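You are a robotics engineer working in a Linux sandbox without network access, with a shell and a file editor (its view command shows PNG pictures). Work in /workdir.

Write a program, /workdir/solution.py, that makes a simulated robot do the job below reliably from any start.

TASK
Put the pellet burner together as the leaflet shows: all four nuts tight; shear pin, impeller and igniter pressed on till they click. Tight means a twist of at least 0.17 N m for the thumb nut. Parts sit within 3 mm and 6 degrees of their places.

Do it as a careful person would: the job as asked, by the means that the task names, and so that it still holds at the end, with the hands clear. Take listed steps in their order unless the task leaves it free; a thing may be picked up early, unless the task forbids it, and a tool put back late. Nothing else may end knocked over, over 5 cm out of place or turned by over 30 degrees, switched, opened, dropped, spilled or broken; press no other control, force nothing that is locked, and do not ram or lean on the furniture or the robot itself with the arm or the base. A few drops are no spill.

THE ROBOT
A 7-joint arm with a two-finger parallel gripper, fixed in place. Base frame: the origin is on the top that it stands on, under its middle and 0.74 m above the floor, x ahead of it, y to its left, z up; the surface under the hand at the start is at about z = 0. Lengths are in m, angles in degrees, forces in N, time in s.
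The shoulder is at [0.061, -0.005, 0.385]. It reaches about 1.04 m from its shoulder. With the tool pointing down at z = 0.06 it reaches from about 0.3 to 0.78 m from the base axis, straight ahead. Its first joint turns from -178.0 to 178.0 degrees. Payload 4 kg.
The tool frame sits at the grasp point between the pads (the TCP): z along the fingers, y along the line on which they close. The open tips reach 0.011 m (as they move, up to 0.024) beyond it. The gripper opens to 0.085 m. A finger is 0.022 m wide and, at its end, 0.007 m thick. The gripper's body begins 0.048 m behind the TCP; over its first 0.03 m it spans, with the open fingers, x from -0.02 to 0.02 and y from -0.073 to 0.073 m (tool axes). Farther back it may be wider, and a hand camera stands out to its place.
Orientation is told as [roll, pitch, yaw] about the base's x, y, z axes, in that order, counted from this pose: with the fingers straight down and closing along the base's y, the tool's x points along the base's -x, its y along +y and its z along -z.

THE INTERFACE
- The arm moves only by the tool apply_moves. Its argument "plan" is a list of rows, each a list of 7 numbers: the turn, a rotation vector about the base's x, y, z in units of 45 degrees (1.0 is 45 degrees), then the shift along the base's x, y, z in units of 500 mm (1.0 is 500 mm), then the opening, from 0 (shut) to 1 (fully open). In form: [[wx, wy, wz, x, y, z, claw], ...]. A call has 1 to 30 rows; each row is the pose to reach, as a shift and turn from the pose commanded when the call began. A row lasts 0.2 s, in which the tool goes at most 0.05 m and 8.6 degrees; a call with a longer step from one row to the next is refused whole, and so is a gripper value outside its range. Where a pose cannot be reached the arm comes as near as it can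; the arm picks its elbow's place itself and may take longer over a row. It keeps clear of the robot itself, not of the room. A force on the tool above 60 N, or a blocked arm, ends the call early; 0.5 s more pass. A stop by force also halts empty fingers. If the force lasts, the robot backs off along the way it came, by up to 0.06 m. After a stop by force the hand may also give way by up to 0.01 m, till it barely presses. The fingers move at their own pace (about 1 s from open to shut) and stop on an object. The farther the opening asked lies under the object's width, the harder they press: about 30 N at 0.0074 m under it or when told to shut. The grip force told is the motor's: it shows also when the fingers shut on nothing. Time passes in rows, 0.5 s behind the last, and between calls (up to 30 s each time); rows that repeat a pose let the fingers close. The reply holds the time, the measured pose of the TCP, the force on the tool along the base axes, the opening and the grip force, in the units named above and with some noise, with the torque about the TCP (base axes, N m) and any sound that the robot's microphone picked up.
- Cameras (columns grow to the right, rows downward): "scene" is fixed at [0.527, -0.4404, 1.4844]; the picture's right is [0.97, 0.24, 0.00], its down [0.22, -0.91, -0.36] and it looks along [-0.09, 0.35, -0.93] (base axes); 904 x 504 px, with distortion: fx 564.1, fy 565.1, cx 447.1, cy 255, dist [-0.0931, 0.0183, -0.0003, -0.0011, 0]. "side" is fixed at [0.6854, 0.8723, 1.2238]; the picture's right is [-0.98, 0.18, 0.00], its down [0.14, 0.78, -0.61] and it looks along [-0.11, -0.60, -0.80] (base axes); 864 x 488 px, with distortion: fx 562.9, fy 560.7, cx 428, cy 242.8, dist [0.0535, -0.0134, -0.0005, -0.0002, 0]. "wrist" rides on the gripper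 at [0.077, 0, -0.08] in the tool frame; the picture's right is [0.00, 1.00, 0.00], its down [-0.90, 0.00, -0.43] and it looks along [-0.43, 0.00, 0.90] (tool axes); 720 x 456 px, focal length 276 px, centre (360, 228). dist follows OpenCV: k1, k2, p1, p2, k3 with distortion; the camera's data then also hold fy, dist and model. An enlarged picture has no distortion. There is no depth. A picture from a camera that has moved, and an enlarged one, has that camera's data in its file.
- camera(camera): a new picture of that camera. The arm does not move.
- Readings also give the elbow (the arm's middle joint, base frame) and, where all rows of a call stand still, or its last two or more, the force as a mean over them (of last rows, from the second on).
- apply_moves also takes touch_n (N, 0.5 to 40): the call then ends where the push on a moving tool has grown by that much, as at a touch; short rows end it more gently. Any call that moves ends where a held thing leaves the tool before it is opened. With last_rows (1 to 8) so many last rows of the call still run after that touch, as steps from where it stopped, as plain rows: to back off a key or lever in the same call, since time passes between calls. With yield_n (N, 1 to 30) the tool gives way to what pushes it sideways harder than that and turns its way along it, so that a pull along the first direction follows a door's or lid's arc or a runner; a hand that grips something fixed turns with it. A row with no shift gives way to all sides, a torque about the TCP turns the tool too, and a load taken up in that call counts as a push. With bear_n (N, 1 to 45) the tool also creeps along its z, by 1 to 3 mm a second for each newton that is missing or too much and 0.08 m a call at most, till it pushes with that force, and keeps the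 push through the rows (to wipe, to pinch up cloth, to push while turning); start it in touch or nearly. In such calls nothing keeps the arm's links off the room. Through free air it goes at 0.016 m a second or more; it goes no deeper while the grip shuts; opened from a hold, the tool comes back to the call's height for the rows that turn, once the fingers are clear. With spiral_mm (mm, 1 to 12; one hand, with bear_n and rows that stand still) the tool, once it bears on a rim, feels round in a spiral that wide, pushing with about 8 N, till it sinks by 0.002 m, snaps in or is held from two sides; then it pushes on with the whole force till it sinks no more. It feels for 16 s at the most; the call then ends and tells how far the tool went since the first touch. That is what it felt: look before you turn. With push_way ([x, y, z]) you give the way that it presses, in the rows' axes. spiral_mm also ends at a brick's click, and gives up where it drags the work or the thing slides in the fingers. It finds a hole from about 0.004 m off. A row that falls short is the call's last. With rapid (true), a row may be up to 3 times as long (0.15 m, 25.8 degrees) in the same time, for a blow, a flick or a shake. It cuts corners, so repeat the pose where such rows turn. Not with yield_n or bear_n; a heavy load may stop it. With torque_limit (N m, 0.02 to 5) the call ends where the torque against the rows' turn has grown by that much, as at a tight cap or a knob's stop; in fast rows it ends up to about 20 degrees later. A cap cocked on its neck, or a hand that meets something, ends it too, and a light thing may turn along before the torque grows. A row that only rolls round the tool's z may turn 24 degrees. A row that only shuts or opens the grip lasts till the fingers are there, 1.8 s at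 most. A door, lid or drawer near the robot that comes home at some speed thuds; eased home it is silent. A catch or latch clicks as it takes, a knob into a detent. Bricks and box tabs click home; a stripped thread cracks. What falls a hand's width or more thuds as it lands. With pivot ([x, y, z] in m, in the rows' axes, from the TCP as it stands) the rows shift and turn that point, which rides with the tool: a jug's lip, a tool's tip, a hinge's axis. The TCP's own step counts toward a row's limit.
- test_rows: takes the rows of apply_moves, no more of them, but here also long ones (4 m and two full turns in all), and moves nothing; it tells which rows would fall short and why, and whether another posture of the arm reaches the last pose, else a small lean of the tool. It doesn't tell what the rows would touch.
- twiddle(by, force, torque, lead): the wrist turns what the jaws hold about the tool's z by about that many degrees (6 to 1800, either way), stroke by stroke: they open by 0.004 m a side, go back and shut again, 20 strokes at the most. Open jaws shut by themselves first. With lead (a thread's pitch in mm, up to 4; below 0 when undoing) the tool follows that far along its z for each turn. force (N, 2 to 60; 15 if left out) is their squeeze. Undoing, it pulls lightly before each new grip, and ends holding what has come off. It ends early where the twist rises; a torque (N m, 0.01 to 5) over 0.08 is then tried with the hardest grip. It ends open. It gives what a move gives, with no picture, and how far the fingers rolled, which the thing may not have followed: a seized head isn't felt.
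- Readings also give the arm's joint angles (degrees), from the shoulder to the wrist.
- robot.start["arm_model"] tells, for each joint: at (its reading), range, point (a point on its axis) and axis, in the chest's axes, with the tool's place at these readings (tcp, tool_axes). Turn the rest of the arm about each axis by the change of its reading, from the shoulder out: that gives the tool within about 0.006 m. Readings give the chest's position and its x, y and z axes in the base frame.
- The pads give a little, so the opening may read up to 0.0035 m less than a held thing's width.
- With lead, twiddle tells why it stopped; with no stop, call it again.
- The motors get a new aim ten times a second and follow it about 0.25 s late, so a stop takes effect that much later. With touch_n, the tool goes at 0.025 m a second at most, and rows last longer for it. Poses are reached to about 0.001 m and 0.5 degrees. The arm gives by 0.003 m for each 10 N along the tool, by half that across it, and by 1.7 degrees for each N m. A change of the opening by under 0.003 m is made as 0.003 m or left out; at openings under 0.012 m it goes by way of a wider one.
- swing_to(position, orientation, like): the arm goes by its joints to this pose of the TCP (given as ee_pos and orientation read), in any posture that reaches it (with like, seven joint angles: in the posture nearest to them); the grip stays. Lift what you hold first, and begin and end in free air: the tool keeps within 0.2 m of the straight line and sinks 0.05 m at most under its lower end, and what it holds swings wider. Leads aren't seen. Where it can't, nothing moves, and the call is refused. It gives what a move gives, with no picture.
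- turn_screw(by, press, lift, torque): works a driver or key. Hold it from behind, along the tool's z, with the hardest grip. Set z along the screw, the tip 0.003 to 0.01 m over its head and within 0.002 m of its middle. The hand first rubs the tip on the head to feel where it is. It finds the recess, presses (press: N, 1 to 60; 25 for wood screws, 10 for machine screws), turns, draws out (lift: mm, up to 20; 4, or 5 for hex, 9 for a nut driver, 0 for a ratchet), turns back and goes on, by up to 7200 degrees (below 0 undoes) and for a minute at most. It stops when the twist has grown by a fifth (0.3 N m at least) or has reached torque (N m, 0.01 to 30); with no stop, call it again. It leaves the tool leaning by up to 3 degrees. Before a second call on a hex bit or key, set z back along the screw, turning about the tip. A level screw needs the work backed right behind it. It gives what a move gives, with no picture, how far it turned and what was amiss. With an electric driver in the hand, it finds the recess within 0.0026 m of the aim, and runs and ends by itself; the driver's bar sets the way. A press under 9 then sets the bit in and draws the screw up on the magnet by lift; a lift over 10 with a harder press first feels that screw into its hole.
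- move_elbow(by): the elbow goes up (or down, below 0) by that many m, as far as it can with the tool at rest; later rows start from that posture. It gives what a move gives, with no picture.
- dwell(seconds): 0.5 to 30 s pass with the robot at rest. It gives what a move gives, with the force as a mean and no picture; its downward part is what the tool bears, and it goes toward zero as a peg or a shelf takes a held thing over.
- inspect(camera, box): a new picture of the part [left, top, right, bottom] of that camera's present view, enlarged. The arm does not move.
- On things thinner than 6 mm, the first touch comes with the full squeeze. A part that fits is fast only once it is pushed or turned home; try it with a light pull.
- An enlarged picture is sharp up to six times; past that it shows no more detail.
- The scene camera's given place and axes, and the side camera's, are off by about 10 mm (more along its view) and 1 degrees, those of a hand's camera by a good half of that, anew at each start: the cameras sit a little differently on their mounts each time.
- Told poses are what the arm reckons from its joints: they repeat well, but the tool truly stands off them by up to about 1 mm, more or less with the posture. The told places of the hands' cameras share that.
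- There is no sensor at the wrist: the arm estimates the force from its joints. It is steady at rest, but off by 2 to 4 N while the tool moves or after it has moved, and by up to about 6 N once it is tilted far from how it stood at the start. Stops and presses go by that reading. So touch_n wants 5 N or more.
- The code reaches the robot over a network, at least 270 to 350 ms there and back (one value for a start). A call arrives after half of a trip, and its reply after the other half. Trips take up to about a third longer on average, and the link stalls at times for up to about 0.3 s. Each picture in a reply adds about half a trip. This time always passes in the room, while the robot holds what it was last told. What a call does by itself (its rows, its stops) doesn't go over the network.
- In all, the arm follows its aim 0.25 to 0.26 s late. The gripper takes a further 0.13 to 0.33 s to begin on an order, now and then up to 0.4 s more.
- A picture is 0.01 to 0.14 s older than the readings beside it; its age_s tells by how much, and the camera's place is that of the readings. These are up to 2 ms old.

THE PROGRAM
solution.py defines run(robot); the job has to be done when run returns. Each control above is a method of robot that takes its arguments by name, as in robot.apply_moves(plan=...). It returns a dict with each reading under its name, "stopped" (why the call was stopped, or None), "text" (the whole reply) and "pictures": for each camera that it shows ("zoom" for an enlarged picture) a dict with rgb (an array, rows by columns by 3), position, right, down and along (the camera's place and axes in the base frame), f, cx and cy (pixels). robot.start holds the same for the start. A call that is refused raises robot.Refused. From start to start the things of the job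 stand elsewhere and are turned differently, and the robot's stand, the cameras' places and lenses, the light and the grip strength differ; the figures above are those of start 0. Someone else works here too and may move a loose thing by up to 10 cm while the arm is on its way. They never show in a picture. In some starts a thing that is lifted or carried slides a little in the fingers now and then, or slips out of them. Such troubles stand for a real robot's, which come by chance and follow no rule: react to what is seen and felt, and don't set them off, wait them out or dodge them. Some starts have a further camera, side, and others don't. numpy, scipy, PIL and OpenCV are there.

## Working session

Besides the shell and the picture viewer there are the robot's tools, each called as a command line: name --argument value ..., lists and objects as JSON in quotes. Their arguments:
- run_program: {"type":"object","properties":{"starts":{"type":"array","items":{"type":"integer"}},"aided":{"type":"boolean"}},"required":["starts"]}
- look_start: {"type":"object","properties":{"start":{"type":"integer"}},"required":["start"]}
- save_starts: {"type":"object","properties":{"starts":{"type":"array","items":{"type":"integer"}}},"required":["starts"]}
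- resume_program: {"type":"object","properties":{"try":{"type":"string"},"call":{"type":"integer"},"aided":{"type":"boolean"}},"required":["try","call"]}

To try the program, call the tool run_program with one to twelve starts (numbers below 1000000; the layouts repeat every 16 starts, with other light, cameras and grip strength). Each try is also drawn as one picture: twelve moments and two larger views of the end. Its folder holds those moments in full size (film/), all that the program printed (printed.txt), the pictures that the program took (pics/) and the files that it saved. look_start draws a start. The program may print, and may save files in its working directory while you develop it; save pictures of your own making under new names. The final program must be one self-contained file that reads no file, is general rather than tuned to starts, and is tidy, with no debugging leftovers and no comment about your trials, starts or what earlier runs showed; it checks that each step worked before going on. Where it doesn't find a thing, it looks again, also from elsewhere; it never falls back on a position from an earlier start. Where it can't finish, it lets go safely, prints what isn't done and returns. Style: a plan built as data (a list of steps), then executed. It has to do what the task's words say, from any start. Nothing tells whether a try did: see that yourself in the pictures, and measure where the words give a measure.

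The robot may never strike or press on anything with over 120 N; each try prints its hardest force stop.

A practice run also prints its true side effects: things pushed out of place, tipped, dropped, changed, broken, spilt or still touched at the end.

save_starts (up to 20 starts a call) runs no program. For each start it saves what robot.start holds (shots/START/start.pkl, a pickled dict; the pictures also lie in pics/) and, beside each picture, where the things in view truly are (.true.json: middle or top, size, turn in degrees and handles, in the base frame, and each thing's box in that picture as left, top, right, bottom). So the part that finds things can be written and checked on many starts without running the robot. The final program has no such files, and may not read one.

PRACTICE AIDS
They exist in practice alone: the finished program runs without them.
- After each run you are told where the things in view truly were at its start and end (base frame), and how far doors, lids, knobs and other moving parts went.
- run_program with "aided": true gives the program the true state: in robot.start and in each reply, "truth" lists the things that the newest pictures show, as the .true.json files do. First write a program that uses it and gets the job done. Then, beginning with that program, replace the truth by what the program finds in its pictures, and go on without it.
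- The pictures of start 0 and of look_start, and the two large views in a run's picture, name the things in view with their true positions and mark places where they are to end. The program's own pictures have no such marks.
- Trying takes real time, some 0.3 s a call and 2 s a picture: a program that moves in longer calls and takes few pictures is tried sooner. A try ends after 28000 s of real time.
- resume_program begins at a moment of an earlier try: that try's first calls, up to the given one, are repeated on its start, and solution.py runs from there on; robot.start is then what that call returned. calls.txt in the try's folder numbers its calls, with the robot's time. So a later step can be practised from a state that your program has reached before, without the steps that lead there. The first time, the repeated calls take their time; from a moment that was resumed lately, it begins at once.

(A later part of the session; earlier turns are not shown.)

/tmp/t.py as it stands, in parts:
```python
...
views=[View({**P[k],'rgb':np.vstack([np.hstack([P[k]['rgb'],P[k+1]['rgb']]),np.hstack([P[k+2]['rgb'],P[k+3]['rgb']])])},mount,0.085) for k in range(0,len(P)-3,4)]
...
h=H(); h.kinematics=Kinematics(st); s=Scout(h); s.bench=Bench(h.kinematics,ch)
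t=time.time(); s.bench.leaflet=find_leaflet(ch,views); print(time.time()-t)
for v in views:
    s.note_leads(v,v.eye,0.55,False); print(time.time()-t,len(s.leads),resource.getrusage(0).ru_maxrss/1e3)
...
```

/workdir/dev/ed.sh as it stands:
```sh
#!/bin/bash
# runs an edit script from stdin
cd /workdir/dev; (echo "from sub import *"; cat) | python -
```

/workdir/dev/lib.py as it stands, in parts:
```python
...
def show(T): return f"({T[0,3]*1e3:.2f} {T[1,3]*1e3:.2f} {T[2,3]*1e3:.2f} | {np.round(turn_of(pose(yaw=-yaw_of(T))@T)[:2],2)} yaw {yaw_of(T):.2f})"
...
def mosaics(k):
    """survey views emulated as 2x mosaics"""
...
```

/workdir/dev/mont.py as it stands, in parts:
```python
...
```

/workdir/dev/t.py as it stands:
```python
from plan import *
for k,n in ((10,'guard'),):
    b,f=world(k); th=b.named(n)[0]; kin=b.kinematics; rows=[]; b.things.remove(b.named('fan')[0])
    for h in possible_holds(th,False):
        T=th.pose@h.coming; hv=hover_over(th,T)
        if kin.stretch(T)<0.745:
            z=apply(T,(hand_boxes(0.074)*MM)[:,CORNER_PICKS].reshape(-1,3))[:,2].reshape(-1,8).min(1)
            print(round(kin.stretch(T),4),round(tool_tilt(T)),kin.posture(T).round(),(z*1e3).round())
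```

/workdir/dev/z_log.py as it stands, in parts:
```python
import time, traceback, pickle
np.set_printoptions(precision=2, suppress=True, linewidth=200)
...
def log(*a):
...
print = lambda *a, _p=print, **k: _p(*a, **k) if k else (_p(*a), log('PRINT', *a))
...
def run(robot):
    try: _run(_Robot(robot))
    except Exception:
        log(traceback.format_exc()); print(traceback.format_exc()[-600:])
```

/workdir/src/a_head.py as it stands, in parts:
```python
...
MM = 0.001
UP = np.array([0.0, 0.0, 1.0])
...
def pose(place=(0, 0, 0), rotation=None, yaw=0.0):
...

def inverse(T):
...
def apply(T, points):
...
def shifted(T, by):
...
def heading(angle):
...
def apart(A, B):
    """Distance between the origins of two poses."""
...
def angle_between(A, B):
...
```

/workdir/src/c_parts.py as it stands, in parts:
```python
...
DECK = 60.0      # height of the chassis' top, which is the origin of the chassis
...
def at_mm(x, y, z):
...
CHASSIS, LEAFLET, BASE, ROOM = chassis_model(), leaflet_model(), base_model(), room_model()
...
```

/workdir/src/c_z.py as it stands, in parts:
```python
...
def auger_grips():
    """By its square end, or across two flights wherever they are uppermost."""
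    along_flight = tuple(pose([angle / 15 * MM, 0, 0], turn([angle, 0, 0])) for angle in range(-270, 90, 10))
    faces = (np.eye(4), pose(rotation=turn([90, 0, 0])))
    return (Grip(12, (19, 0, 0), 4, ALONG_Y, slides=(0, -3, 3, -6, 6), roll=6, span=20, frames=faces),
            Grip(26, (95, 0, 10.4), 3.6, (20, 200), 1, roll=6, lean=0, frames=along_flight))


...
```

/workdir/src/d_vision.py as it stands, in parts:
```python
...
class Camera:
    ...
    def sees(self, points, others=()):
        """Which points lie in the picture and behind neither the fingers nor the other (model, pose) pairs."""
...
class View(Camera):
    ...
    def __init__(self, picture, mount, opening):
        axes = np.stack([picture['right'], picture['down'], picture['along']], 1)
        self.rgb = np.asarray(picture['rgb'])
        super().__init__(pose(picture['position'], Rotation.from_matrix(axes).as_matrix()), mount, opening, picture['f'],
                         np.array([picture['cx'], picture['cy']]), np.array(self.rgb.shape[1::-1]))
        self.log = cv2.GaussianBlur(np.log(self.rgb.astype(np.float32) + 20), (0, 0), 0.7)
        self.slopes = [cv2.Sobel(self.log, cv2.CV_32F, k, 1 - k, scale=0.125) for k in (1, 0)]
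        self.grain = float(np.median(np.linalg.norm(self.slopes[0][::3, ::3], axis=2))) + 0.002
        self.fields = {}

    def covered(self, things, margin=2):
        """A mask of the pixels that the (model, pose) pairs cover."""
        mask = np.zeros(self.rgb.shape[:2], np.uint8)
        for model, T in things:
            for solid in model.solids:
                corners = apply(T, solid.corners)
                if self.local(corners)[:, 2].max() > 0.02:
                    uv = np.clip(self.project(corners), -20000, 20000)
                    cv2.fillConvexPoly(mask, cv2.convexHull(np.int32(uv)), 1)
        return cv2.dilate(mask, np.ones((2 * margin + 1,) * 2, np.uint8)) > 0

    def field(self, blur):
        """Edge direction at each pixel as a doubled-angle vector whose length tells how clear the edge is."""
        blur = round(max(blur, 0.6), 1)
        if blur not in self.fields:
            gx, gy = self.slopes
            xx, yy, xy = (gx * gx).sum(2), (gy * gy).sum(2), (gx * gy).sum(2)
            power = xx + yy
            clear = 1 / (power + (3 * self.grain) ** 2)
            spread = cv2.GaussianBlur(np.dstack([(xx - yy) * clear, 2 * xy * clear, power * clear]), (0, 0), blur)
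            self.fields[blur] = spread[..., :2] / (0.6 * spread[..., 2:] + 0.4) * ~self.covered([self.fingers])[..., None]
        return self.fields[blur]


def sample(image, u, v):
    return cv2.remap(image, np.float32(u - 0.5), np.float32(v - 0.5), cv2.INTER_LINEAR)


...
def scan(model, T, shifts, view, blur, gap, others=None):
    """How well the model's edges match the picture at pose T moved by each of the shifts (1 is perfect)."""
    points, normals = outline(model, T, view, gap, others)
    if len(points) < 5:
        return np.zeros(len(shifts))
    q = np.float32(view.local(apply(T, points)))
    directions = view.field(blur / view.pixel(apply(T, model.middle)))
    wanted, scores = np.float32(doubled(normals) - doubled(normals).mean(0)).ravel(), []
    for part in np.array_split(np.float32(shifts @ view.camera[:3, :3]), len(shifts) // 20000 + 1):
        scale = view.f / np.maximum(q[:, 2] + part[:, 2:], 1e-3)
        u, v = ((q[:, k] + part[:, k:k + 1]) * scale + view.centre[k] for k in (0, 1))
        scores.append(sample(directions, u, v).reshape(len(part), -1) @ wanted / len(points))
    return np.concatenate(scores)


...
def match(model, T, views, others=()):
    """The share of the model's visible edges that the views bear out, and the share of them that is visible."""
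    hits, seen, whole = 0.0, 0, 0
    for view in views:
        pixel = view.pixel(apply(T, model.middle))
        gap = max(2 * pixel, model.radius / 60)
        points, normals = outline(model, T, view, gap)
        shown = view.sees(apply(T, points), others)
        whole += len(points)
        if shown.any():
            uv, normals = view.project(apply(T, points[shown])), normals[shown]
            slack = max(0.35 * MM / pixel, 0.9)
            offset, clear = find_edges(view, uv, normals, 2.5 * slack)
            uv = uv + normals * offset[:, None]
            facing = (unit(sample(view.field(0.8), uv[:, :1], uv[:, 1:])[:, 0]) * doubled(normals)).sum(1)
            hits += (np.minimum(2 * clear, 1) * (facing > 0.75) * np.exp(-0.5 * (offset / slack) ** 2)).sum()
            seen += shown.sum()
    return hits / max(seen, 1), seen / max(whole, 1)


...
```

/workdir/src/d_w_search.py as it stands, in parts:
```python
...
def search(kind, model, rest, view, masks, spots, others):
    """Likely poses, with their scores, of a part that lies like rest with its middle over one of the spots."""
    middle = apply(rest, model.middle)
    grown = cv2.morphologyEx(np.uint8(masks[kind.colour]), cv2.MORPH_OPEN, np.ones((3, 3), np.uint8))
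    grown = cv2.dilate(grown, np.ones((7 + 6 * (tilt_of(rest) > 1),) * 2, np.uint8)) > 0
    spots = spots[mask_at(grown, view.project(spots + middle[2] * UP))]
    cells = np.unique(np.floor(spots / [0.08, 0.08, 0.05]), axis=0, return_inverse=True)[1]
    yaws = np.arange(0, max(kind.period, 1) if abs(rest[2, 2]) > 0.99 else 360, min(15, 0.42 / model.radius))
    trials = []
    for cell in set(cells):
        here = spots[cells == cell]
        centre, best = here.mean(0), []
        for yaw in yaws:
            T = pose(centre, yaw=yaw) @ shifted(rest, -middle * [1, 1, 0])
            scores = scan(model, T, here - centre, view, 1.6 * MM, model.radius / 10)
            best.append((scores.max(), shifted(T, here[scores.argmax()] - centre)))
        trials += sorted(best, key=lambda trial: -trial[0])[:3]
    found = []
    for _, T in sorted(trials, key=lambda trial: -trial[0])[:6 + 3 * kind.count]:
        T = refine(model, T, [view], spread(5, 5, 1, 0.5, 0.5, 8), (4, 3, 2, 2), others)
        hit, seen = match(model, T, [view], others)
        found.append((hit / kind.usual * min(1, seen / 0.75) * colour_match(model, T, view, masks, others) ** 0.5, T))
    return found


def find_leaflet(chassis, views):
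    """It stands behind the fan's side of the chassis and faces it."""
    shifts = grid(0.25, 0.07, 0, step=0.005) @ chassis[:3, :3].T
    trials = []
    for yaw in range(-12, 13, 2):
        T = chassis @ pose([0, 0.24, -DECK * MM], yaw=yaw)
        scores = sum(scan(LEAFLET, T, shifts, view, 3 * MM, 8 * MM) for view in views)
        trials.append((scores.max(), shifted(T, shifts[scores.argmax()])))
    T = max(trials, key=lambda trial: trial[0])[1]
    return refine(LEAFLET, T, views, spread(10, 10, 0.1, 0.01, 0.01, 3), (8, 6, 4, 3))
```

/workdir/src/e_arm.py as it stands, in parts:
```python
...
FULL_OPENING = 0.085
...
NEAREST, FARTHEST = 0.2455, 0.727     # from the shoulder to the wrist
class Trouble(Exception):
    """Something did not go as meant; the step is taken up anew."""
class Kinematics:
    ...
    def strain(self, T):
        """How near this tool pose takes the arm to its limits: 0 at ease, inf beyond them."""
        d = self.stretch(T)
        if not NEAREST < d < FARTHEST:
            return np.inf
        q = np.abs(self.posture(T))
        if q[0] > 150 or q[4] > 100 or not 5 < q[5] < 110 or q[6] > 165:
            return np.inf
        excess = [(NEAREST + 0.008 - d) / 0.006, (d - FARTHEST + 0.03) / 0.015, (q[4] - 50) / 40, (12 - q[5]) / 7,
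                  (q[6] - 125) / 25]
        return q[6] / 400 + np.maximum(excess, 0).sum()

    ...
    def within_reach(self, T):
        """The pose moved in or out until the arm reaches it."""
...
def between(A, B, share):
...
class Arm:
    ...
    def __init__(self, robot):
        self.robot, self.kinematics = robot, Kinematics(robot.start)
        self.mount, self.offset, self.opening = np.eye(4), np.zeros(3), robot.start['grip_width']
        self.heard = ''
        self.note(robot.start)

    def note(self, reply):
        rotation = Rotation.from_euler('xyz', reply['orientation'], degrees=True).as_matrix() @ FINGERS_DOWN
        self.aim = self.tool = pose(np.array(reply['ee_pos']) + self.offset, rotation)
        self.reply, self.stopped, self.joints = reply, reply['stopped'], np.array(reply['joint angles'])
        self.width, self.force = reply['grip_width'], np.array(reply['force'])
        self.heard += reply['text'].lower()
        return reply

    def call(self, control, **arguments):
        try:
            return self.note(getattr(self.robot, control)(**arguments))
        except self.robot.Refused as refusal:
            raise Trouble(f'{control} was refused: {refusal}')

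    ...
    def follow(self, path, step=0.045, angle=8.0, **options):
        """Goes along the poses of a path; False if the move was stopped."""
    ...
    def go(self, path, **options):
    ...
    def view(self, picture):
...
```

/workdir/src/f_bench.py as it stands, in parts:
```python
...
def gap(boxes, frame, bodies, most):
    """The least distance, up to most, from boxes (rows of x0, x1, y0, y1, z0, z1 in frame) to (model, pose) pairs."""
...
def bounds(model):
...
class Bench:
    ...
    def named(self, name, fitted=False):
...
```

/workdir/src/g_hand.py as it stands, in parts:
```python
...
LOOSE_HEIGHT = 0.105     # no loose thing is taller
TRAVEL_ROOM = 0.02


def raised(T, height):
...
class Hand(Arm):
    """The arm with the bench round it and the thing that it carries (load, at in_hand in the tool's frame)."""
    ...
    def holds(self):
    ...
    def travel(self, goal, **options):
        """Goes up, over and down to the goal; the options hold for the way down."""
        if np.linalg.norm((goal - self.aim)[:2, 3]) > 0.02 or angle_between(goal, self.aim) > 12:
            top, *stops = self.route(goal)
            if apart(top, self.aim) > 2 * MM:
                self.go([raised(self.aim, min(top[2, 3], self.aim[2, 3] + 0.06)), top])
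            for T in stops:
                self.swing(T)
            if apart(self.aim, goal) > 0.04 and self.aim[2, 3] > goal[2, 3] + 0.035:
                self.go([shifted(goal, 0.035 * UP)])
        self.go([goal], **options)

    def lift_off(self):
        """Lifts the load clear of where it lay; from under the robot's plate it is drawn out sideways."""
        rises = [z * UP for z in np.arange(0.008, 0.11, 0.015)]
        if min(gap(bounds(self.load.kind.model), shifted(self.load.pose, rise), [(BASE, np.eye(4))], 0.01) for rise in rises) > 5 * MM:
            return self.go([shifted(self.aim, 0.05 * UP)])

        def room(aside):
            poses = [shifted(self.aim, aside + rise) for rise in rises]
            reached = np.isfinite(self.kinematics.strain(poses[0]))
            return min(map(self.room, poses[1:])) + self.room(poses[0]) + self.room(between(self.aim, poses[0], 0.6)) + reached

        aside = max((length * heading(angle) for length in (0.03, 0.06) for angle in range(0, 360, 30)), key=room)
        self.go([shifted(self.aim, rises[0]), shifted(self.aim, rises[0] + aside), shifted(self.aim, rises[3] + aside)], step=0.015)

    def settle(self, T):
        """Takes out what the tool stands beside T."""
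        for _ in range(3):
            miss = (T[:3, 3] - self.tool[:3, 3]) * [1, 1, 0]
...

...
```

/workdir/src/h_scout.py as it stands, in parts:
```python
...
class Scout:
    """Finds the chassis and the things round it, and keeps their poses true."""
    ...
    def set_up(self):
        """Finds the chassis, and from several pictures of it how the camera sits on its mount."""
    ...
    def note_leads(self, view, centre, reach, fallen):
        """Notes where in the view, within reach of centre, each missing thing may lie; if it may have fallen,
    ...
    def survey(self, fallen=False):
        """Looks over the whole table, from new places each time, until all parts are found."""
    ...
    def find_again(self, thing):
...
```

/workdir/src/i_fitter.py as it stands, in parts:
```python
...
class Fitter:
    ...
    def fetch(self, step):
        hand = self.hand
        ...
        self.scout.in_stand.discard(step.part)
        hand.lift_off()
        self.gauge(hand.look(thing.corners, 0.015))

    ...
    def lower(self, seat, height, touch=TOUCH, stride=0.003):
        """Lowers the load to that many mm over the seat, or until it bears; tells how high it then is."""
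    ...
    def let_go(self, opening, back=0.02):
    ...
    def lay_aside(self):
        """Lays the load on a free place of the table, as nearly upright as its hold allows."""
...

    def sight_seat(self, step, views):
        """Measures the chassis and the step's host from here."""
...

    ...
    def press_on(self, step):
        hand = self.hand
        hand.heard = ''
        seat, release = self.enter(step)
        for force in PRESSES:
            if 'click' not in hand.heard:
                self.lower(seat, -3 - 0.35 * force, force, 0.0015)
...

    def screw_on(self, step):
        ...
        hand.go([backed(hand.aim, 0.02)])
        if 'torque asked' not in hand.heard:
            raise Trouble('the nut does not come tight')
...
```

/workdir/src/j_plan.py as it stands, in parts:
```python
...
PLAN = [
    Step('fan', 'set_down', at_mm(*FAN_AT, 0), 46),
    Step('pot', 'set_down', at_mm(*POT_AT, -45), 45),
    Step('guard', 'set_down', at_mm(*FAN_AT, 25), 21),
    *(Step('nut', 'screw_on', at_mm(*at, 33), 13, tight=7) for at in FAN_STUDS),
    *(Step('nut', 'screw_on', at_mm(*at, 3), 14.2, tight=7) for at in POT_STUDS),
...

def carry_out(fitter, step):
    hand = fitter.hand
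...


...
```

```bash
cd /workdir; dev/ed.sh <<'E'
sub('src/c_z.py',"(20, 200), 1,","(22, 202), 1,")
sub('src/c_z.py',"range(-270, 90, 10)","range(-270, 90, 5)")
sub('src/e_arm.py',"(NEAREST + 0.008 - d) / 0.006","(NEAREST + 0.016 - d) / 0.011")
sub('src/e_arm.py',"self.heard += reply['text'].lower()","self.told += reply['text'].lower()")
sub('src/e_arm.py',"self.heard = ''","self.told = ''")
sub('src/e_arm.py',"    def call(self","""    def was_told(self, *words):
        \"\"\"Whether a reply has held one of these words since told was last emptied.\"\"\"
        return any(word in self.told for word in words)

    def call(self""")
sub('src/i_fitter.py',"hand.heard = ''","hand.told = ''",2)
sub('src/i_fitter.py',"if 'click' not in hand.heard:","if not hand.was_told(*CLICKS):",2)
sub('src/i_fitter.py',"if 'torque asked' not in hand.heard:","if not hand.was_told('torque asked'):")
sub('src/i_fitter.py',"HOVER = ","CLICKS = ('click', 'snap')\nHOVER = ")
sub('src/d_vision.py',"""        blur = round(max(blur, 0.6), 1)
        if blur not in self.fields:
""","""        blur = round(1.2 ** round(np.log(max(blur, 0.6)) / np.log(1.2)), 2)
        if blur not in self.fields:
""")
sub('src/d_vision.py',"len(shifts) // 20000 + 1","len(shifts) // 2000 + 1")
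sub('src/h_scout.py',"""            for view in views:
                self.note_leads(view, view.eye, 0.55, fallen or attempt == 2)
""","""            while views:
                self.note_leads(views[-1], views.pop().eye, 0.55, fallen or attempt == 2)
""")
sub('src/g_hand.py',"""                self.go([raised(self.aim, min(top[2, 3], self.aim[2, 3] + 0.06)), top])
""","""                self.go([raised(self.aim, min(top[2, 3], self.aim[2, 3] + 0.06)), top])
""")
cut('src/g_hand.py',"    def lift_off","    def settle",'''    def lift_off(self):
        """Lifts the load clear of where it lies; from under the robot's plate it is drawn out sideways.
        False if it is caught on something."""
        rises, model = [z * UP for z in np.arange(0.008, 0.11, 0.015)], self.load.kind.model
        path = [shifted(self.aim, rises[3])]

        def room(aside):
            poses = [shifted(self.aim, aside + rise) for rise in rises]
            reached = np.isfinite(self.kinematics.strain(poses[0]))
            return min(map(self.room, poses[1:])) + self.room(poses[0]) + self.room(between(self.aim, poses[0], 0.6)) + reached

        if min(gap(bounds(model), shifted(self.load.pose, rise), [(BASE, np.eye(4))], 0.01) for rise in rises) < 5 * MM:
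            aside = max((length * heading(angle) for length in (0.03, 0.06) for angle in range(0, 360, 30)), key=room)
            path = [shifted(self.aim, shift) for shift in (rises[0], rises[0] + aside, rises[3] + aside)]
        return self.follow(path, step=0.005, touch_n=SNAG)

''')
sub('src/g_hand.py',"TRAVEL_ROOM = 0.02","TRAVEL_ROOM = 0.02\nSNAG = 16.0              # N by which a lift may grow heavier")
sub('src/i_fitter.py',"""        hand.lift_off()
""","""        if not hand.lift_off():
            raise Trouble(f'the {step.part} did not come up')
""")
sub('src/i_fitter.py',"    def sight_seat",'''    def free_hand(self):
        """Gets rid of what the hand still holds, or finds what it has lost."""
        hand = self.hand
        if hand.load and hand.holds() and hand.lift_off():
            self.lay_aside()
        elif hand.load:
            self.scout.find_again(self.let_go(min(hand.load_width + 0.01, FULL_OPENING), 0.04))

    def sight_seat''')
cut('src/j_plan.py',"def carry_out",None,'''ATTEMPTS = 8


def carry_out(fitter, step):
    for _ in range(ATTEMPTS):
        try:
            fitter.free_hand()
            if not fitter.bench.named(step.part):
                fitter.scout.survey(fallen=True)
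            fitter.fetch(step)
            return getattr(fitter, step.action)(step)
        except Trouble as trouble:
            print(f'{step.part}: {trouble}')
    raise Trouble(f'the {step.part} could not be fitted')


def withdraw(hand, fitter):
    """Lays down what is held and takes the hand up and clear."""
    with contextlib.suppress(Trouble):
        if hand.load and hand.holds():
            fitter.free_hand()
    with contextlib.suppress(Trouble):
        if hand.load:
            fitter.let_go(min(hand.load_width + 0.01, FULL_OPENING))
        hand.go([raised(hand.aim, hand.aim[2, 3] + 0.06), hand.kinematics.within_reach(raised(hand.aim, 0.3))])


def run(robot):
    hand = Hand(robot)
    scout, fitter, left = Scout(hand), None, list(PLAN)
    try:
        scout.set_up()
        scout.survey()
        fitter = Fitter(hand, scout)
        while left:
            carry_out(fitter, left[0])
            left.pop(0)
        print('The burner is put together.')
    except Trouble as trouble:
        print(f'Stopped, as {trouble}. Not fitted: {", ".join(step.part for step in left)}.')
    withdraw(hand, fitter)
''')
sub('dev/z_log.py',"        log(traceback.format_exc()); print(traceback.format_exc()[-600:])","        log(traceback.format_exc()); print(traceback.format_exc()[-600:])\n    log('END rss', resource.getrusage(0).ru_maxrss // 1000, 'cpu', int(time.process_time()))")
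sub('dev/z_log.py',"import time,","import resource, time,")
E
python /tmp/t.py; dev/build.sh dev/z_log.py
```

```text
20
1.0773355960845947
4.378076076507568 27 580.82
10.029136657714844 53 617.924
15.065090656280518 89 653.768
20.747422695159912 117 679.496
24.95775866508484 153 735.944
[('rest', np.float64(1.36)), ('fan', np.float64(1.22)), ('fan', np.float64(1.22)), ('auger', np.float64(1.19)), ('fan', np.float64(1.17)), ('fan', np.float64(1.15)), ('guard', np.float64(1.13)), ('guard', np.float64(1.12)), ('nut', np.float64(1.1)), ('spreader', np.float64(1.09))]
1943 solution.py
```

```bash
cd /workdir; dev/ed.sh <<'E'
sub('src/d_vision.py',"""        self.log = cv2.GaussianBlur(np.log(self.rgb.astype(np.float32) + 20), (0, 0), 0.7)
        self.slopes = [cv2.Sobel(self.log, cv2.CV_32F, k, 1 - k, scale=0.125) for k in (1, 0)]
        self.grain = float(np.median(np.linalg.norm(self.slopes[0][::3, ::3], axis=2))) + 0.002
        self.fields = {}
""","""        self.fields = {}

    @functools.cached_property
    def log(self):
        return cv2.GaussianBlur(np.log(self.rgb.astype(np.float32) + 20), (0, 0), 0.7)

    def slope(self, axis):
        return cv2.Sobel(self.log, cv2.CV_32F, 1 - axis, axis, scale=0.125)

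    @functools.cached_property
    def grain(self):
        return float(np.median(np.linalg.norm(self.slope(0)[::3, ::3], axis=2))) + 0.002

    @functools.cached_property
    def directions(self):
        \"\"\"At each pixel: the edge's direction as a doubled-angle vector, and how clear the edge is.\"\"\"
        gx, gy = self.slope(0), self.slope(1)
        xx, yy, xy = (gx * gx).sum(2), (gy * gy).sum(2), (gx * gy).sum(2)
        return np.dstack([xx - yy, 2 * xy, xx + yy]) / (xx + yy + (3 * self.grain) ** 2)[..., None]
""")
cut('src/d_vision.py','        """Edge direction at each pixel as a doubled-angle vector whose','def sample','''        """The edges' directions, blurred over that many pixels and without those of the fingers."""
        blur = round(1.2 ** round(np.log(max(blur, 0.6)) / np.log(1.2)), 2)
        if blur not in self.fields:
            blurred = cv2.GaussianBlur(self.directions, (0, 0), blur)
            self.fields[blur] = blurred[..., :2] / (0.6 * blurred[..., 2:] + 0.4) * ~self.covered([self.fingers])[..., None]
        return self.fields[blur]


''')
E
sed -i 's/^for v in views:/print(resource.getrusage(0).ru_maxrss\/1e3)\nwhile views:\n    v=views.pop()/' /tmp/t.py; sed -i 's/^t=time.time(); s.bench/print(resource.getrusage(0).ru_maxrss\/1e3); t=time.time(); s.bench/' /tmp/t.py; python /tmp/t.py; free -m | head -2
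```

```text
20
142.052
1.1613402366638184
421.104
4.940880537033081 36 508.972
10.256093978881836 64 508.972
15.064603567123413 100 508.972
21.05054545402527 126 508.972
24.260735034942627 154 508.972
[('rest', np.float64(1.36)), ('fan', np.float64(1.22)), ('fan', np.float64(1.22)), ('auger', np.float64(1.19)), ('fan', np.float64(1.17)), ('fan', np.float64(1.15)), ('guard', np.float64(1.13)), ('guard', np.float64(1.12)), ('nut', np.float64(1.1)), ('spreader', np.float64(1.09))]
               total        used        free      shared  buff/cache   available
Mem:            3984         326        3524          13         353        3657
```

```bash
cd /workdir; dev/ed.sh <<'E'
sub('src/d_w_search.py',"""    trials = []
    for yaw in range(-12, 13, 2):""","""    sheet, trials = apply(chassis @ at_mm(0, 240, -DECK), LEAFLET.wire), []
    views = sorted(views, key=lambda view: -view.sees(sheet, [(BASE, np.eye(4))]).sum())[:2]
    for yaw in range(-12, 13, 2):""")
sub('src/d_w_search.py',"T = chassis @ pose([0, 0.24, -DECK * MM], yaw=yaw)","T = chassis @ at_mm(0, 240, -DECK) @ pose(yaw=yaw)")
E
python /tmp/t.py | tail -3; cd dev; python - <<'E'
from lib import *
DET={r[0]:r for r in pickle.load(open('/workdir/dev/det.pkl','rb'))}
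for k in range(16):
    ch,views=mosaics(k); T=find_leaflet(ch,views)
    print(k,show(inverse(ch)@T), f"{apart(T,DET[k][1])*1e3:.1f} {angle_between(T,DET[k][1]):.1f}" if k in DET else '')
E
cd ..; dev/build.sh dev/z_log.py
```

```text
18.600526094436646 127 385.708
21.48985242843628 155 385.708
[('rest', np.float64(1.37)), ('fan', np.float64(1.22)), ('fan', np.float64(1.22)), ('auger', np.float64(1.18)), ('fan', np.float64(1.17)), ('fan', np.float64(1.15)), ('guard', np.float64(1.13)), ('guard', np.float64(1.12)), ('nut', np.float64(1.09)), ('spreader', np.float64(1.09))]
0 (122.82 218.79 -59.19 | [-0.03  0.  ] yaw -1.20) 1.5 0.4
1955 solution.pyTraceback (most recent call last):
  File "<stdin>", line 4, in <module>
  File "/workdir/dev/lib.py", line 28, in mosaics
    full=dict(P[5*s]); im=cv2.resize(full['rgb'],None,fx=2,fy=2,interpolation=cv2.INTER_CUBIC)
              ~^^^^^
IndexError: list index out of range
```

```bash
cd /workdir/dev; python - <<'E'
from lib import *
DET={r[0]:r for r in pickle.load(open('/workdir/dev/det.pkl','rb'))}
o=[]
for k in range(16):
    try: ch,views=mosaics(k)
    except Exception as e: continue
    T=find_leaflet(ch,views)
    o.append(f"{k}: {apart(T,DET[k][1])*1e3:.1f} {angle_between(T,DET[k][1]):.1f}" if k in DET else '')
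print(o)
E
```

```text
['0: 1.5 0.4', '2: 0.5 0.3', '3: 1.2 0.6', '4: 0.5 0.3', '5: 1.2 0.3', '6: 0.8 0.3', '7: 1.6 0.4', '8: 0.7 0.3', '9: 0.6 0.4', '10: 0.9 0.9', '11: 2.0 0.2', '12: 0.8 0.5', '13: 0.9 0.6', '14: 0.7 0.2', '']
```

run_program --starts '[0,2,4,6,8,9]' --aided true

```text
start 0: the program ran to its end; ended at 1677 s after 453 calls; force stops 0; side effects: none; picture: runs/013_start0/film.png
truly, at the start (base frame, m): fire pot middle [0.319, -0.224, 0.03], turned 66.0 degrees; flame spreader middle [-0.031, -0.194, 0.023], turned 45.0 degrees; combustion fan middle [0.441, 0.285, 0.013], turned -157.0 degrees; fan guard middle [0.61, 0.409, 0.004], turned -59.0 degrees; auger motor middle [0.64, 0.185, 0.037], turned -135.0 degrees; nylon bearing middle [0.752, -0.002, 0.014], turned -143.0 degrees; auger middle [0.547, -0.092, 0.02], turned 50.0 degrees; auger cover middle [0.868, 0.065, 0.024], turned 116.0 degrees; pellet funnel middle [0.236, 0.013, 0.023], turned -77.0 degrees; thumb nut middle [0.336, -0.418, 0.012], turned -100.0 degrees; thumb nut middle [0.277, -0.334, 0.012], turned -35.0 degrees; thumb nut middle [0.249, -0.075, 0.012], turned 116.0 degrees; thumb nut middle [0.205, -0.429, 0.012], turned -177.0 degrees; igniter rod middle [0.183, -0.236, 0.046], turned -116.0 degrees; cooling impeller middle [0.736, 0.24, 0.011], turned 152.0 degrees; shear pin middle [0.165, -0.272, 0.054], turned -116.0 degrees
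truly, at the end (base frame, m): fire pot middle [0.345, -0.051, 0.045], turned 45.0 degrees; flame spreader middle [-0.031, -0.194, 0.023], turned 45.0 degrees; combustion fan middle [0.494, -0.012, 0.073], turned 135.0 degrees; fan guard middle [0.494, -0.012, 0.089], turned -135.0 degrees; auger motor middle [0.514, 0.118, 0.097], turned -135.0 degrees; nylon bearing middle [0.47, 0.073, 0.074], turned -135.0 degrees; auger middle [0.439, 0.042, 0.078], turned -134.0 degrees; auger cover middle [0.868, 0.065, 0.024], turned 116.0 degrees; pellet funnel middle [0.247, 0.063, 0.023], turned -76.0 degrees; thumb nut middle [0.389, -0.095, 0.074], turned -24.0 degrees; thumb nut middle [0.494, -0.047, 0.104], turned -10.0 degrees; thumb nut middle [0.301, -0.007, 0.074], turned -157.0 degrees; thumb nut middle [0.494, 0.022, 0.104], turned -120.0 degrees; igniter rod middle [0.183, -0.236, 0.046], turned -116.0 degrees; cooling impeller middle [0.531, 0.126, 0.133], turned 145.0 degrees; shear pin middle [0.381, 0.369, 0.016], turned -116.0 degrees
pin: the pin does not click
pin: the pin cannot be fitted as it is held
pin: the pin cannot be fitted as it is held
pin: the pin cannot be fitted as it is held
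pin: the pin cannot be fitted as it is held
pin: the pin cannot be fitted as it is held
pin: there is no room to lay the pin down
pin: there is no room to lay the pin down
Stopped, as the pin could not be fitted. Not fitted: pin, cover, igniter, spreader, funnel.

start 2: the program ran to its end; ended at 157 s after 69 calls; force stops 0; side effects: none; picture: runs/013_start2/film.png
truly, at the start (base frame, m): fire pot middle [0.329, -0.349, 0.03], turned 47.0 degrees; flame spreader middle [0.678, -0.314, 0.023], turned 11.0 degrees; combustion fan middle [0.143, 0.265, 0.013], turned -143.0 degrees; fan guard middle [-0.003, 0.3, 0.004], turned 54.0 degrees; auger motor middle [0.355, 0.45, 0.037], turned 173.0 degrees; nylon bearing middle [0.037, 0.235, 0.014], turned -168.0 degrees; auger middle [0.481, 0.125, 0.019], turned 132.0 degrees; auger cover middle [0.107, 0.365, 0.024], turned 57.0 degrees; pellet funnel middle [0.639, -0.08, 0.023], turned 108.0 degrees; thumb nut middle [0.512, -0.14, 0.012], turned 72.0 degrees; thumb nut middle [0.473, -0.417, 0.012], turned -150.0 degrees; thumb nut middle [0.573, -0.118, 0.012], turned 142.0 degrees; thumb nut middle [0.782, -0.127, 0.012], turned 8.0 degrees; igniter rod middle [0.474, -0.263, 0.046], turned -53.0 degrees; cooling impeller middle [0.313, 0.273, 0.011], turned -39.0 degrees; shear pin middle [0.499, -0.295, 0.054], turned -53.0 degrees
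truly, at the end (base frame, m): fire pot middle [0.329, -0.349, 0.03], turned 47.0 degrees; flame spreader middle [0.678, -0.314, 0.023], turned 11.0 degrees; combustion fan middle [0.179, 0.174, 0.013], turned -144.0 degrees; fan guard middle [-0.003, 0.3, 0.004], turned 54.0 degrees; auger motor middle [0.355, 0.45, 0.037], turned 173.0 degrees; nylon bearing middle [0.037, 0.235, 0.014], turned -168.0 degrees; auger middle [0.481, 0.125, 0.019], turned 132.0 degrees; auger cover middle [0.107, 0.365, 0.024], turned 57.0 degrees; pellet funnel middle [0.639, -0.08, 0.023], turned 108.0 degrees; thumb nut middle [0.512, -0.14, 0.012], turned 72.0 degrees; thumb nut middle [0.473, -0.417, 0.012], turned -150.0 degrees; thumb nut middle [0.573, -0.118, 0.012], turned 142.0 degrees; thumb nut middle [0.782, -0.127, 0.012], turned 8.0 degrees; igniter rod middle [0.474, -0.263, 0.046], turned -53.0 degrees; cooling impeller middle [0.313, 0.273, 0.011], turned -39.0 degrees; shear pin middle [0.499, -0.295, 0.054], turned -53.0 degrees
fan: the fingers did not close on the fan
fan: the fan was not where it had been
fan: there is no way to hold the fan
fan: there is no way to hold the fan
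fan: there is no way to hold the fan
fan: there is no way to hold the fan
fan: there is no way to hold the fan
fan: there is no way to hold the fan
Stopped, as the fan could not be fitted. Not fitted: fan, pot, guard, nut, nut, nut, nut, bearing, motor, auger, impeller, pin, cover, igniter, spreader, funnel.

start 4: the program ran to its end; ended at 1575 s after 449 calls; force stops 0; side effects: none; picture: runs/013_start4/film.png
truly, at the start (base frame, m): fire pot middle [0.31, -0.346, 0.03], turned -82.0 degrees; flame spreader middle [0.571, -0.466, 0.023], turned 171.0 degrees; combustion fan middle [0.146, 0.15, 0.013], turned -71.0 degrees; fan guard middle [0.171, 0.269, 0.004], turned -64.0 degrees; auger motor middle [0.496, 0.287, 0.037], turned -87.0 degrees; nylon bearing middle [0.449, 0.206, 0.014], turned -51.0 degrees; auger middle [0.434, 0.037, 0.013], turned 80.0 degrees; auger cover middle [0.34, 0.395, 0.024], turned 160.0 degrees; pellet funnel middle [0.568, -0.351, 0.023], turned 170.0 degrees; thumb nut middle [0.215, -0.466, 0.012], turned 108.0 degrees; thumb nut middle [0.41, -0.191, 0.012], turned -17.0 degrees; thumb nut middle [0.103, -0.152, 0.012], turned 93.0 degrees; thumb nut middle [0.169, -0.402, 0.012], turned 153.0 degrees; igniter rod middle [0.302, -0.448, 0.046], turned -107.0 degrees; cooling impeller middle [0.281, 0.172, 0.011], turned -136.0 degrees; shear pin middle [0.291, -0.487, 0.054], turned -107.0 degrees
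truly, at the end (base frame, m): fire pot middle [0.28, -0.192, 0.045], turned -90.0 degrees; flame spreader middle [0.571, -0.466, 0.023], turned 171.0 degrees; combustion fan middle [0.359, -0.061, 0.072], turned 180.0 degrees; fan guard middle [0.358, -0.06, 0.089], turned 180.0 degrees; auger motor middle [0.28, 0.049, 0.097], turned -90.0 degrees; nylon bearing middle [0.28, -0.016, 0.074], turned -90.0 degrees; auger middle [0.096, 0.368, 0.013], turned 120.0 degrees; auger cover middle [0.34, 0.395, 0.024], turned 160.0 degrees; pellet funnel middle [0.568, -0.351, 0.023], turned 170.0 degrees; thumb nut middle [0.333, -0.035, 0.104], turned 151.0 degrees; thumb nut middle [0.342, -0.192, 0.074], turned -95.0 degrees; thumb nut middle [0.218, -0.192, 0.074], turned 75.0 degrees; thumb nut middle [0.382, -0.084, 0.104], turned -171.0 degrees; igniter rod middle [0.302, -0.448, 0.046], turned -107.0 degrees; cooling impeller middle [0.281, 0.172, 0.011], turned -136.0 degrees; shear pin middle [0.291, -0.487, 0.054], turned -107.0 degrees
nut: the nut needs another hold
auger: the auger cannot be fitted as it is held
auger: the auger cannot be fitted as it is held
auger: the auger cannot be fitted as it is held
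auger: the auger cannot be fitted as it is held
auger: the auger cannot be fitted as it is held
auger: the auger cannot be fitted as it is held
auger: the auger cannot be fitted as it is held
auger: the auger cannot be fitted as it is held
Stopped, as the auger could not be fitted. Not fitted: auger, impeller, pin, cover, igniter, spreader, funnel.

start 6: the program ran to its end; ended at 1745 s after 546 calls; force stops 0; side effects: none; picture: runs/013_start6/film.png
truly, at the start (base frame, m): fire pot middle [0.552, 0.023, 0.03], turned -43.0 degrees; flame spreader middle [0.322, -0.208, 0.023], turned 81.0 degrees; combustion fan middle [0.153, 0.538, 0.013], turned -69.0 degrees; fan guard middle [0.381, 0.809, 0.004], turned -114.0 degrees; auger motor middle [0.332, 0.607, 0.037], turned -107.0 degrees; nylon bearing middle [0.464, 0.555, 0.014], turned -52.0 degrees; auger middle [0.449, 0.394, 0.02], turned -93.0 degrees; auger cover middle [0.562, 0.688, 0.024], turned -59.0 degrees; pellet funnel middle [0.392, -0.001, 0.023], turned 16.0 degrees; thumb nut middle [0.131, 0.381, 0.012], turned -164.0 degrees; thumb nut middle [0.463, 0.139, 0.012], turned -140.0 degrees; thumb nut middle [0.203, 0.086, 0.012], turned 93.0 degrees; thumb nut middle [0.292, -0.083, 0.012], turned -106.0 degrees; igniter rod middle [0.288, 0.058, 0.046], turned -84.0 degrees; cooling impeller middle [0.104, 0.651, 0.011], turned -80.0 degrees; shear pin middle [0.293, 0.018, 0.054], turned -84.0 degrees
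truly, at the end (base frame, m): fire pot middle [0.28, 0.208, 0.044], turned 90.0 degrees; flame spreader middle [0.322, -0.208, 0.023], turned 81.0 degrees; combustion fan middle [0.358, 0.34, 0.072], turned -90.0 degrees; fan guard middle [0.358, 0.341, 0.089], turned 0.0 degrees; auger motor middle [0.28, 0.447, 0.097], turned -90.0 degrees; nylon bearing middle [0.281, 0.384, 0.074], turned -90.0 degrees; auger middle [0.281, 0.34, 0.078], turned -89.0 degrees; auger cover middle [0.562, 0.688, 0.024], turned -59.0 degrees; pellet funnel middle [0.392, -0.001, 0.023], turned 16.0 degrees; thumb nut middle [0.334, 0.364, 0.104], turned 135.0 degrees; thumb nut middle [0.218, 0.208, 0.074], turned 65.0 degrees; thumb nut middle [0.342, 0.208, 0.074], turned 87.0 degrees; thumb nut middle [0.382, 0.315, 0.104], turned -77.0 degrees; igniter rod middle [0.288, 0.058, 0.046], turned -84.0 degrees; cooling impeller middle [0.286, 0.464, 0.133], turned -110.0 degrees; shear pin middle [0.106, 0.576, 0.009], turned -157.0 degrees
nut: the fingers did not close on the nut
nut: the nut was not where it had been
nut: the nut needs another hold
nut: the nut cannot be fitted as it is held
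pin: the pin does not click
pin: the pin cannot be fitted as it is held
pin: the pin cannot be fitted as it is held
pin: the pin was not where it had been
pin: the pin cannot be fitted as it is held
pin: the pin cannot be fitted as it is held
pin: the pin cannot be fitted as it is held
pin: a swing was stopped: the held thing left the tool; the commanded pose is now the measured one
Stopped, as the pin could not be fitted. Not fitted: pin, cover, igniter, spreader, funnel.

start 8: the program ran to its end; ended at 528 s after 249 calls; force stops 0; side effects: none; picture: runs/013_start8/film.png
truly, at the start (base frame, m): fire pot middle [0.342, -0.534, 0.03], turned -170.0 degrees; flame spreader middle [0.21, -0.623, 0.023], turned 116.0 degrees; combustion fan middle [0.168, 0.153, 0.013], turned -63.0 degrees; fan guard middle [0.371, 0.344, 0.004], turned -105.0 degrees; auger motor middle [0.282, 0.135, 0.037], turned -103.0 degrees; auger middle [0.362, -0.055, 0.014], turned 88.0 degrees; auger cover middle [0.433, 0.195, 0.024], turned 35.0 degrees; pellet funnel middle [0.373, -0.285, 0.023], turned -177.0 degrees; thumb nut middle [0.034, -0.415, 0.012], turned 26.0 degrees; thumb nut middle [0.041, -0.253, 0.012], turned -151.0 degrees; thumb nut middle [0.427, -0.433, 0.012], turned 148.0 degrees; thumb nut middle [0.069, -0.641, 0.012], turned 71.0 degrees; igniter rod middle [0.16, -0.469, 0.046], turned -87.0 degrees; cooling impeller middle [0.19, 0.29, 0.011], turned 104.0 degrees; shear pin middle [0.162, -0.509, 0.054], turned -87.0 degrees; pin stand middle [0.161, -0.489, 0.028], turned -87.0 degrees
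truly, at the end (base frame, m): fire pot middle [0.23, -0.242, 0.045], turned -90.0 degrees; flame spreader middle [0.21, -0.623, 0.023], turned 116.0 degrees; combustion fan middle [0.308, -0.11, 0.073], turned -90.0 degrees; fan guard middle [0.308, -0.11, 0.089], turned 180.0 degrees; auger motor middle [0.286, 0.186, 0.037], turned -91.0 degrees; nylon bearing middle [0.001, 0.278, 0.014], turned -146.0 degrees; auger middle [0.362, -0.055, 0.014], turned 88.0 degrees; auger cover middle [0.433, 0.195, 0.024], turned 35.0 degrees; pellet funnel middle [0.373, -0.285, 0.023], turned -177.0 degrees; thumb nut middle [0.411, 0.32, 0.012], turned 179.0 degrees; thumb nut middle [0.041, -0.253, 0.012], turned -151.0 degrees; thumb nut middle [0.283, -0.085, 0.109], turned -52.0 degrees; thumb nut middle [0.069, -0.641, 0.012], turned 71.0 degrees; igniter rod middle [0.16, -0.469, 0.046], turned -87.0 degrees; cooling impeller middle [0.19, 0.29, 0.011], turned 104.0 degrees; shear pin middle [0.162, -0.509, 0.054], turned -87.0 degrees
nut: the nut does not come tight
nut: the nut did not come up
nut: a move was stopped: stopped in row 1: the force on the tool changed by as much as was asked; the commanded pose now lies on the row's line, as far along as the tool got
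nut: there is no free way
nut: there is no free way
nut: there is no free way
nut: there is no free way
nut: there is no free way
Stopped, as the nut could not be fitted. Not fitted: nut, nut, nut, nut, bearing, motor, auger, impeller, pin, cover, igniter, spreader, funnel.

start 9: the program ran to its end; ended at 1019 s after 268 calls; force stops 0; side effects: none; picture: runs/013_start9/film.png
truly, at the start (base frame, m): fire pot middle [0.526, -0.303, 0.03], turned -80.0 degrees; flame spreader middle [0.324, -0.486, 0.023], turned -52.0 degrees; combustion fan middle [0.328, 0.352, 0.013], turned -154.0 degrees; fan guard middle [0.161, 0.307, 0.004], turned -124.0 degrees; auger motor middle [0.31, 0.181, 0.037], turned 119.0 degrees; nylon bearing middle [0.452, 0.354, 0.014], turned -9.0 degrees; auger middle [0.441, 0.006, 0.02], turned -85.0 degrees; auger cover middle [0.432, 0.22, 0.024], turned -90.0 degrees; pellet funnel middle [0.288, -0.377, 0.023], turned 174.0 degrees; thumb nut middle [0.073, -0.478, 0.012], turned 114.0 degrees; thumb nut middle [0.108, -0.16, 0.012], turned 173.0 degrees; thumb nut middle [0.142, -0.086, 0.012], turned -73.0 degrees; thumb nut middle [0.239, -0.539, 0.012], turned 176.0 degrees; igniter rod middle [0.183, -0.34, 0.046], turned -94.0 degrees; cooling impeller middle [0.509, 0.275, 0.011], turned -179.0 degrees; shear pin middle [0.18, -0.38, 0.054], turned -94.0 degrees
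truly, at the end (base frame, m): fire pot middle [0.279, -0.191, 0.045], turned -90.0 degrees; flame spreader middle [0.324, -0.486, 0.023], turned -52.0 degrees; combustion fan middle [0.358, -0.061, 0.072], turned 180.0 degrees; fan guard middle [0.359, -0.061, 0.089], turned 180.0 degrees; auger motor middle [0.31, 0.181, 0.037], turned 119.0 degrees; nylon bearing middle [0.452, 0.354, 0.014], turned -9.0 degrees; auger middle [0.441, 0.006, 0.02], turned -85.0 degrees; auger cover middle [0.432, 0.22, 0.024], turned -90.0 degrees; pellet funnel middle [0.288, -0.377, 0.023], turned 174.0 degrees; thumb nut middle [0.049, -0.384, 0.012], turned -107.0 degrees; thumb nut middle [0.382, -0.084, 0.104], turned -160.0 degrees; thumb nut middle [0.342, -0.192, 0.074], turned -40.0 degrees; thumb nut middle [0.333, -0.035, 0.104], turned -151.0 degrees; igniter rod middle [0.183, -0.34, 0.046], turned -94.0 degrees; cooling impeller middle [0.509, 0.275, 0.011], turned -179.0 degrees; shear pin middle [0.18, -0.38, 0.054], turned -94.0 degrees
nut: the fingers did not close on the nut
nut: the nut was not where it had been
nut: there is no way to hold the nut
nut: there is no way to hold the nut
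nut: there is no way to hold the nut
nut: there is no way to hold the nut
nut: there is no way to hold the nut
nut: there is no way to hold the nut
nut: there is no way to hold the nut
nut: there is no way to hold the nut
Stopped, as the nut could not be fitted. Not fitted: nut, bearing, motor, auger, impeller, pin, cover, igniter, spreader, funnel.
```

```bash
cd /workdir; ls src dev runs | head -100; wc -l src/*.py
```

```text
dev:
base.py
build.sh
cal.pkl
cal.py
ch1.pkl
ch1.py
ch2.pkl
ch2.py
ch3.pkl
ch3.py
det.pkl
det.py
det2.py
ed.sh
geo.py
kin.py
lg.sh
lib.py
mont.py
obst.py
ortho.py
parts.pkl
parts1.py
parts2.py
parts3.py
parts4.py
parts5.py
plan.py
shapefit.py
sub.py
t.py
z_log.py
z_nonuts.py
z_short.py
z_small.py
z_survey.py

runs:
002_start0
003_start1
004_start1
005_start1
006_start0
006_start1
006_start2
006_start3
007_start10
007_start11
007_start12
007_start13
007_start14
007_start15
007_start4
007_start5
007_start6
007_start7
007_start8
007_start9
008_start1
009_start0
009_start1
009_start2
009_start3
010_start0
010_start1
010_start2
011_start0
011_start1
011_start10
011_start4
011_start6
011_start8
012_start0
012_start1
012_start2
012_start4
012_start6
012_start8
013_start0
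013_start2
013_start4
013_start6
013_start8
013_start9

src:
a_head.py
b_shapes.py
c_parts.py
c_z.py
d_vision.py
d_w_search.py
e_arm.py
f_bench.py
g_hand.py
h_scout.py
i_fitter.py
j_plan.py
   85 src/a_head.py
  107 src/b_shapes.py
  174 src/c_parts.py
   93 src/c_z.py
  268 src/d_vision.py
   74 src/d_w_search.py
  196 src/e_arm.py
  227 src/f_bench.py
  110 src/g_hand.py
  203 src/h_scout.py
  266 src/i_fitter.py
   72 src/j_plan.py
 1875 total
```

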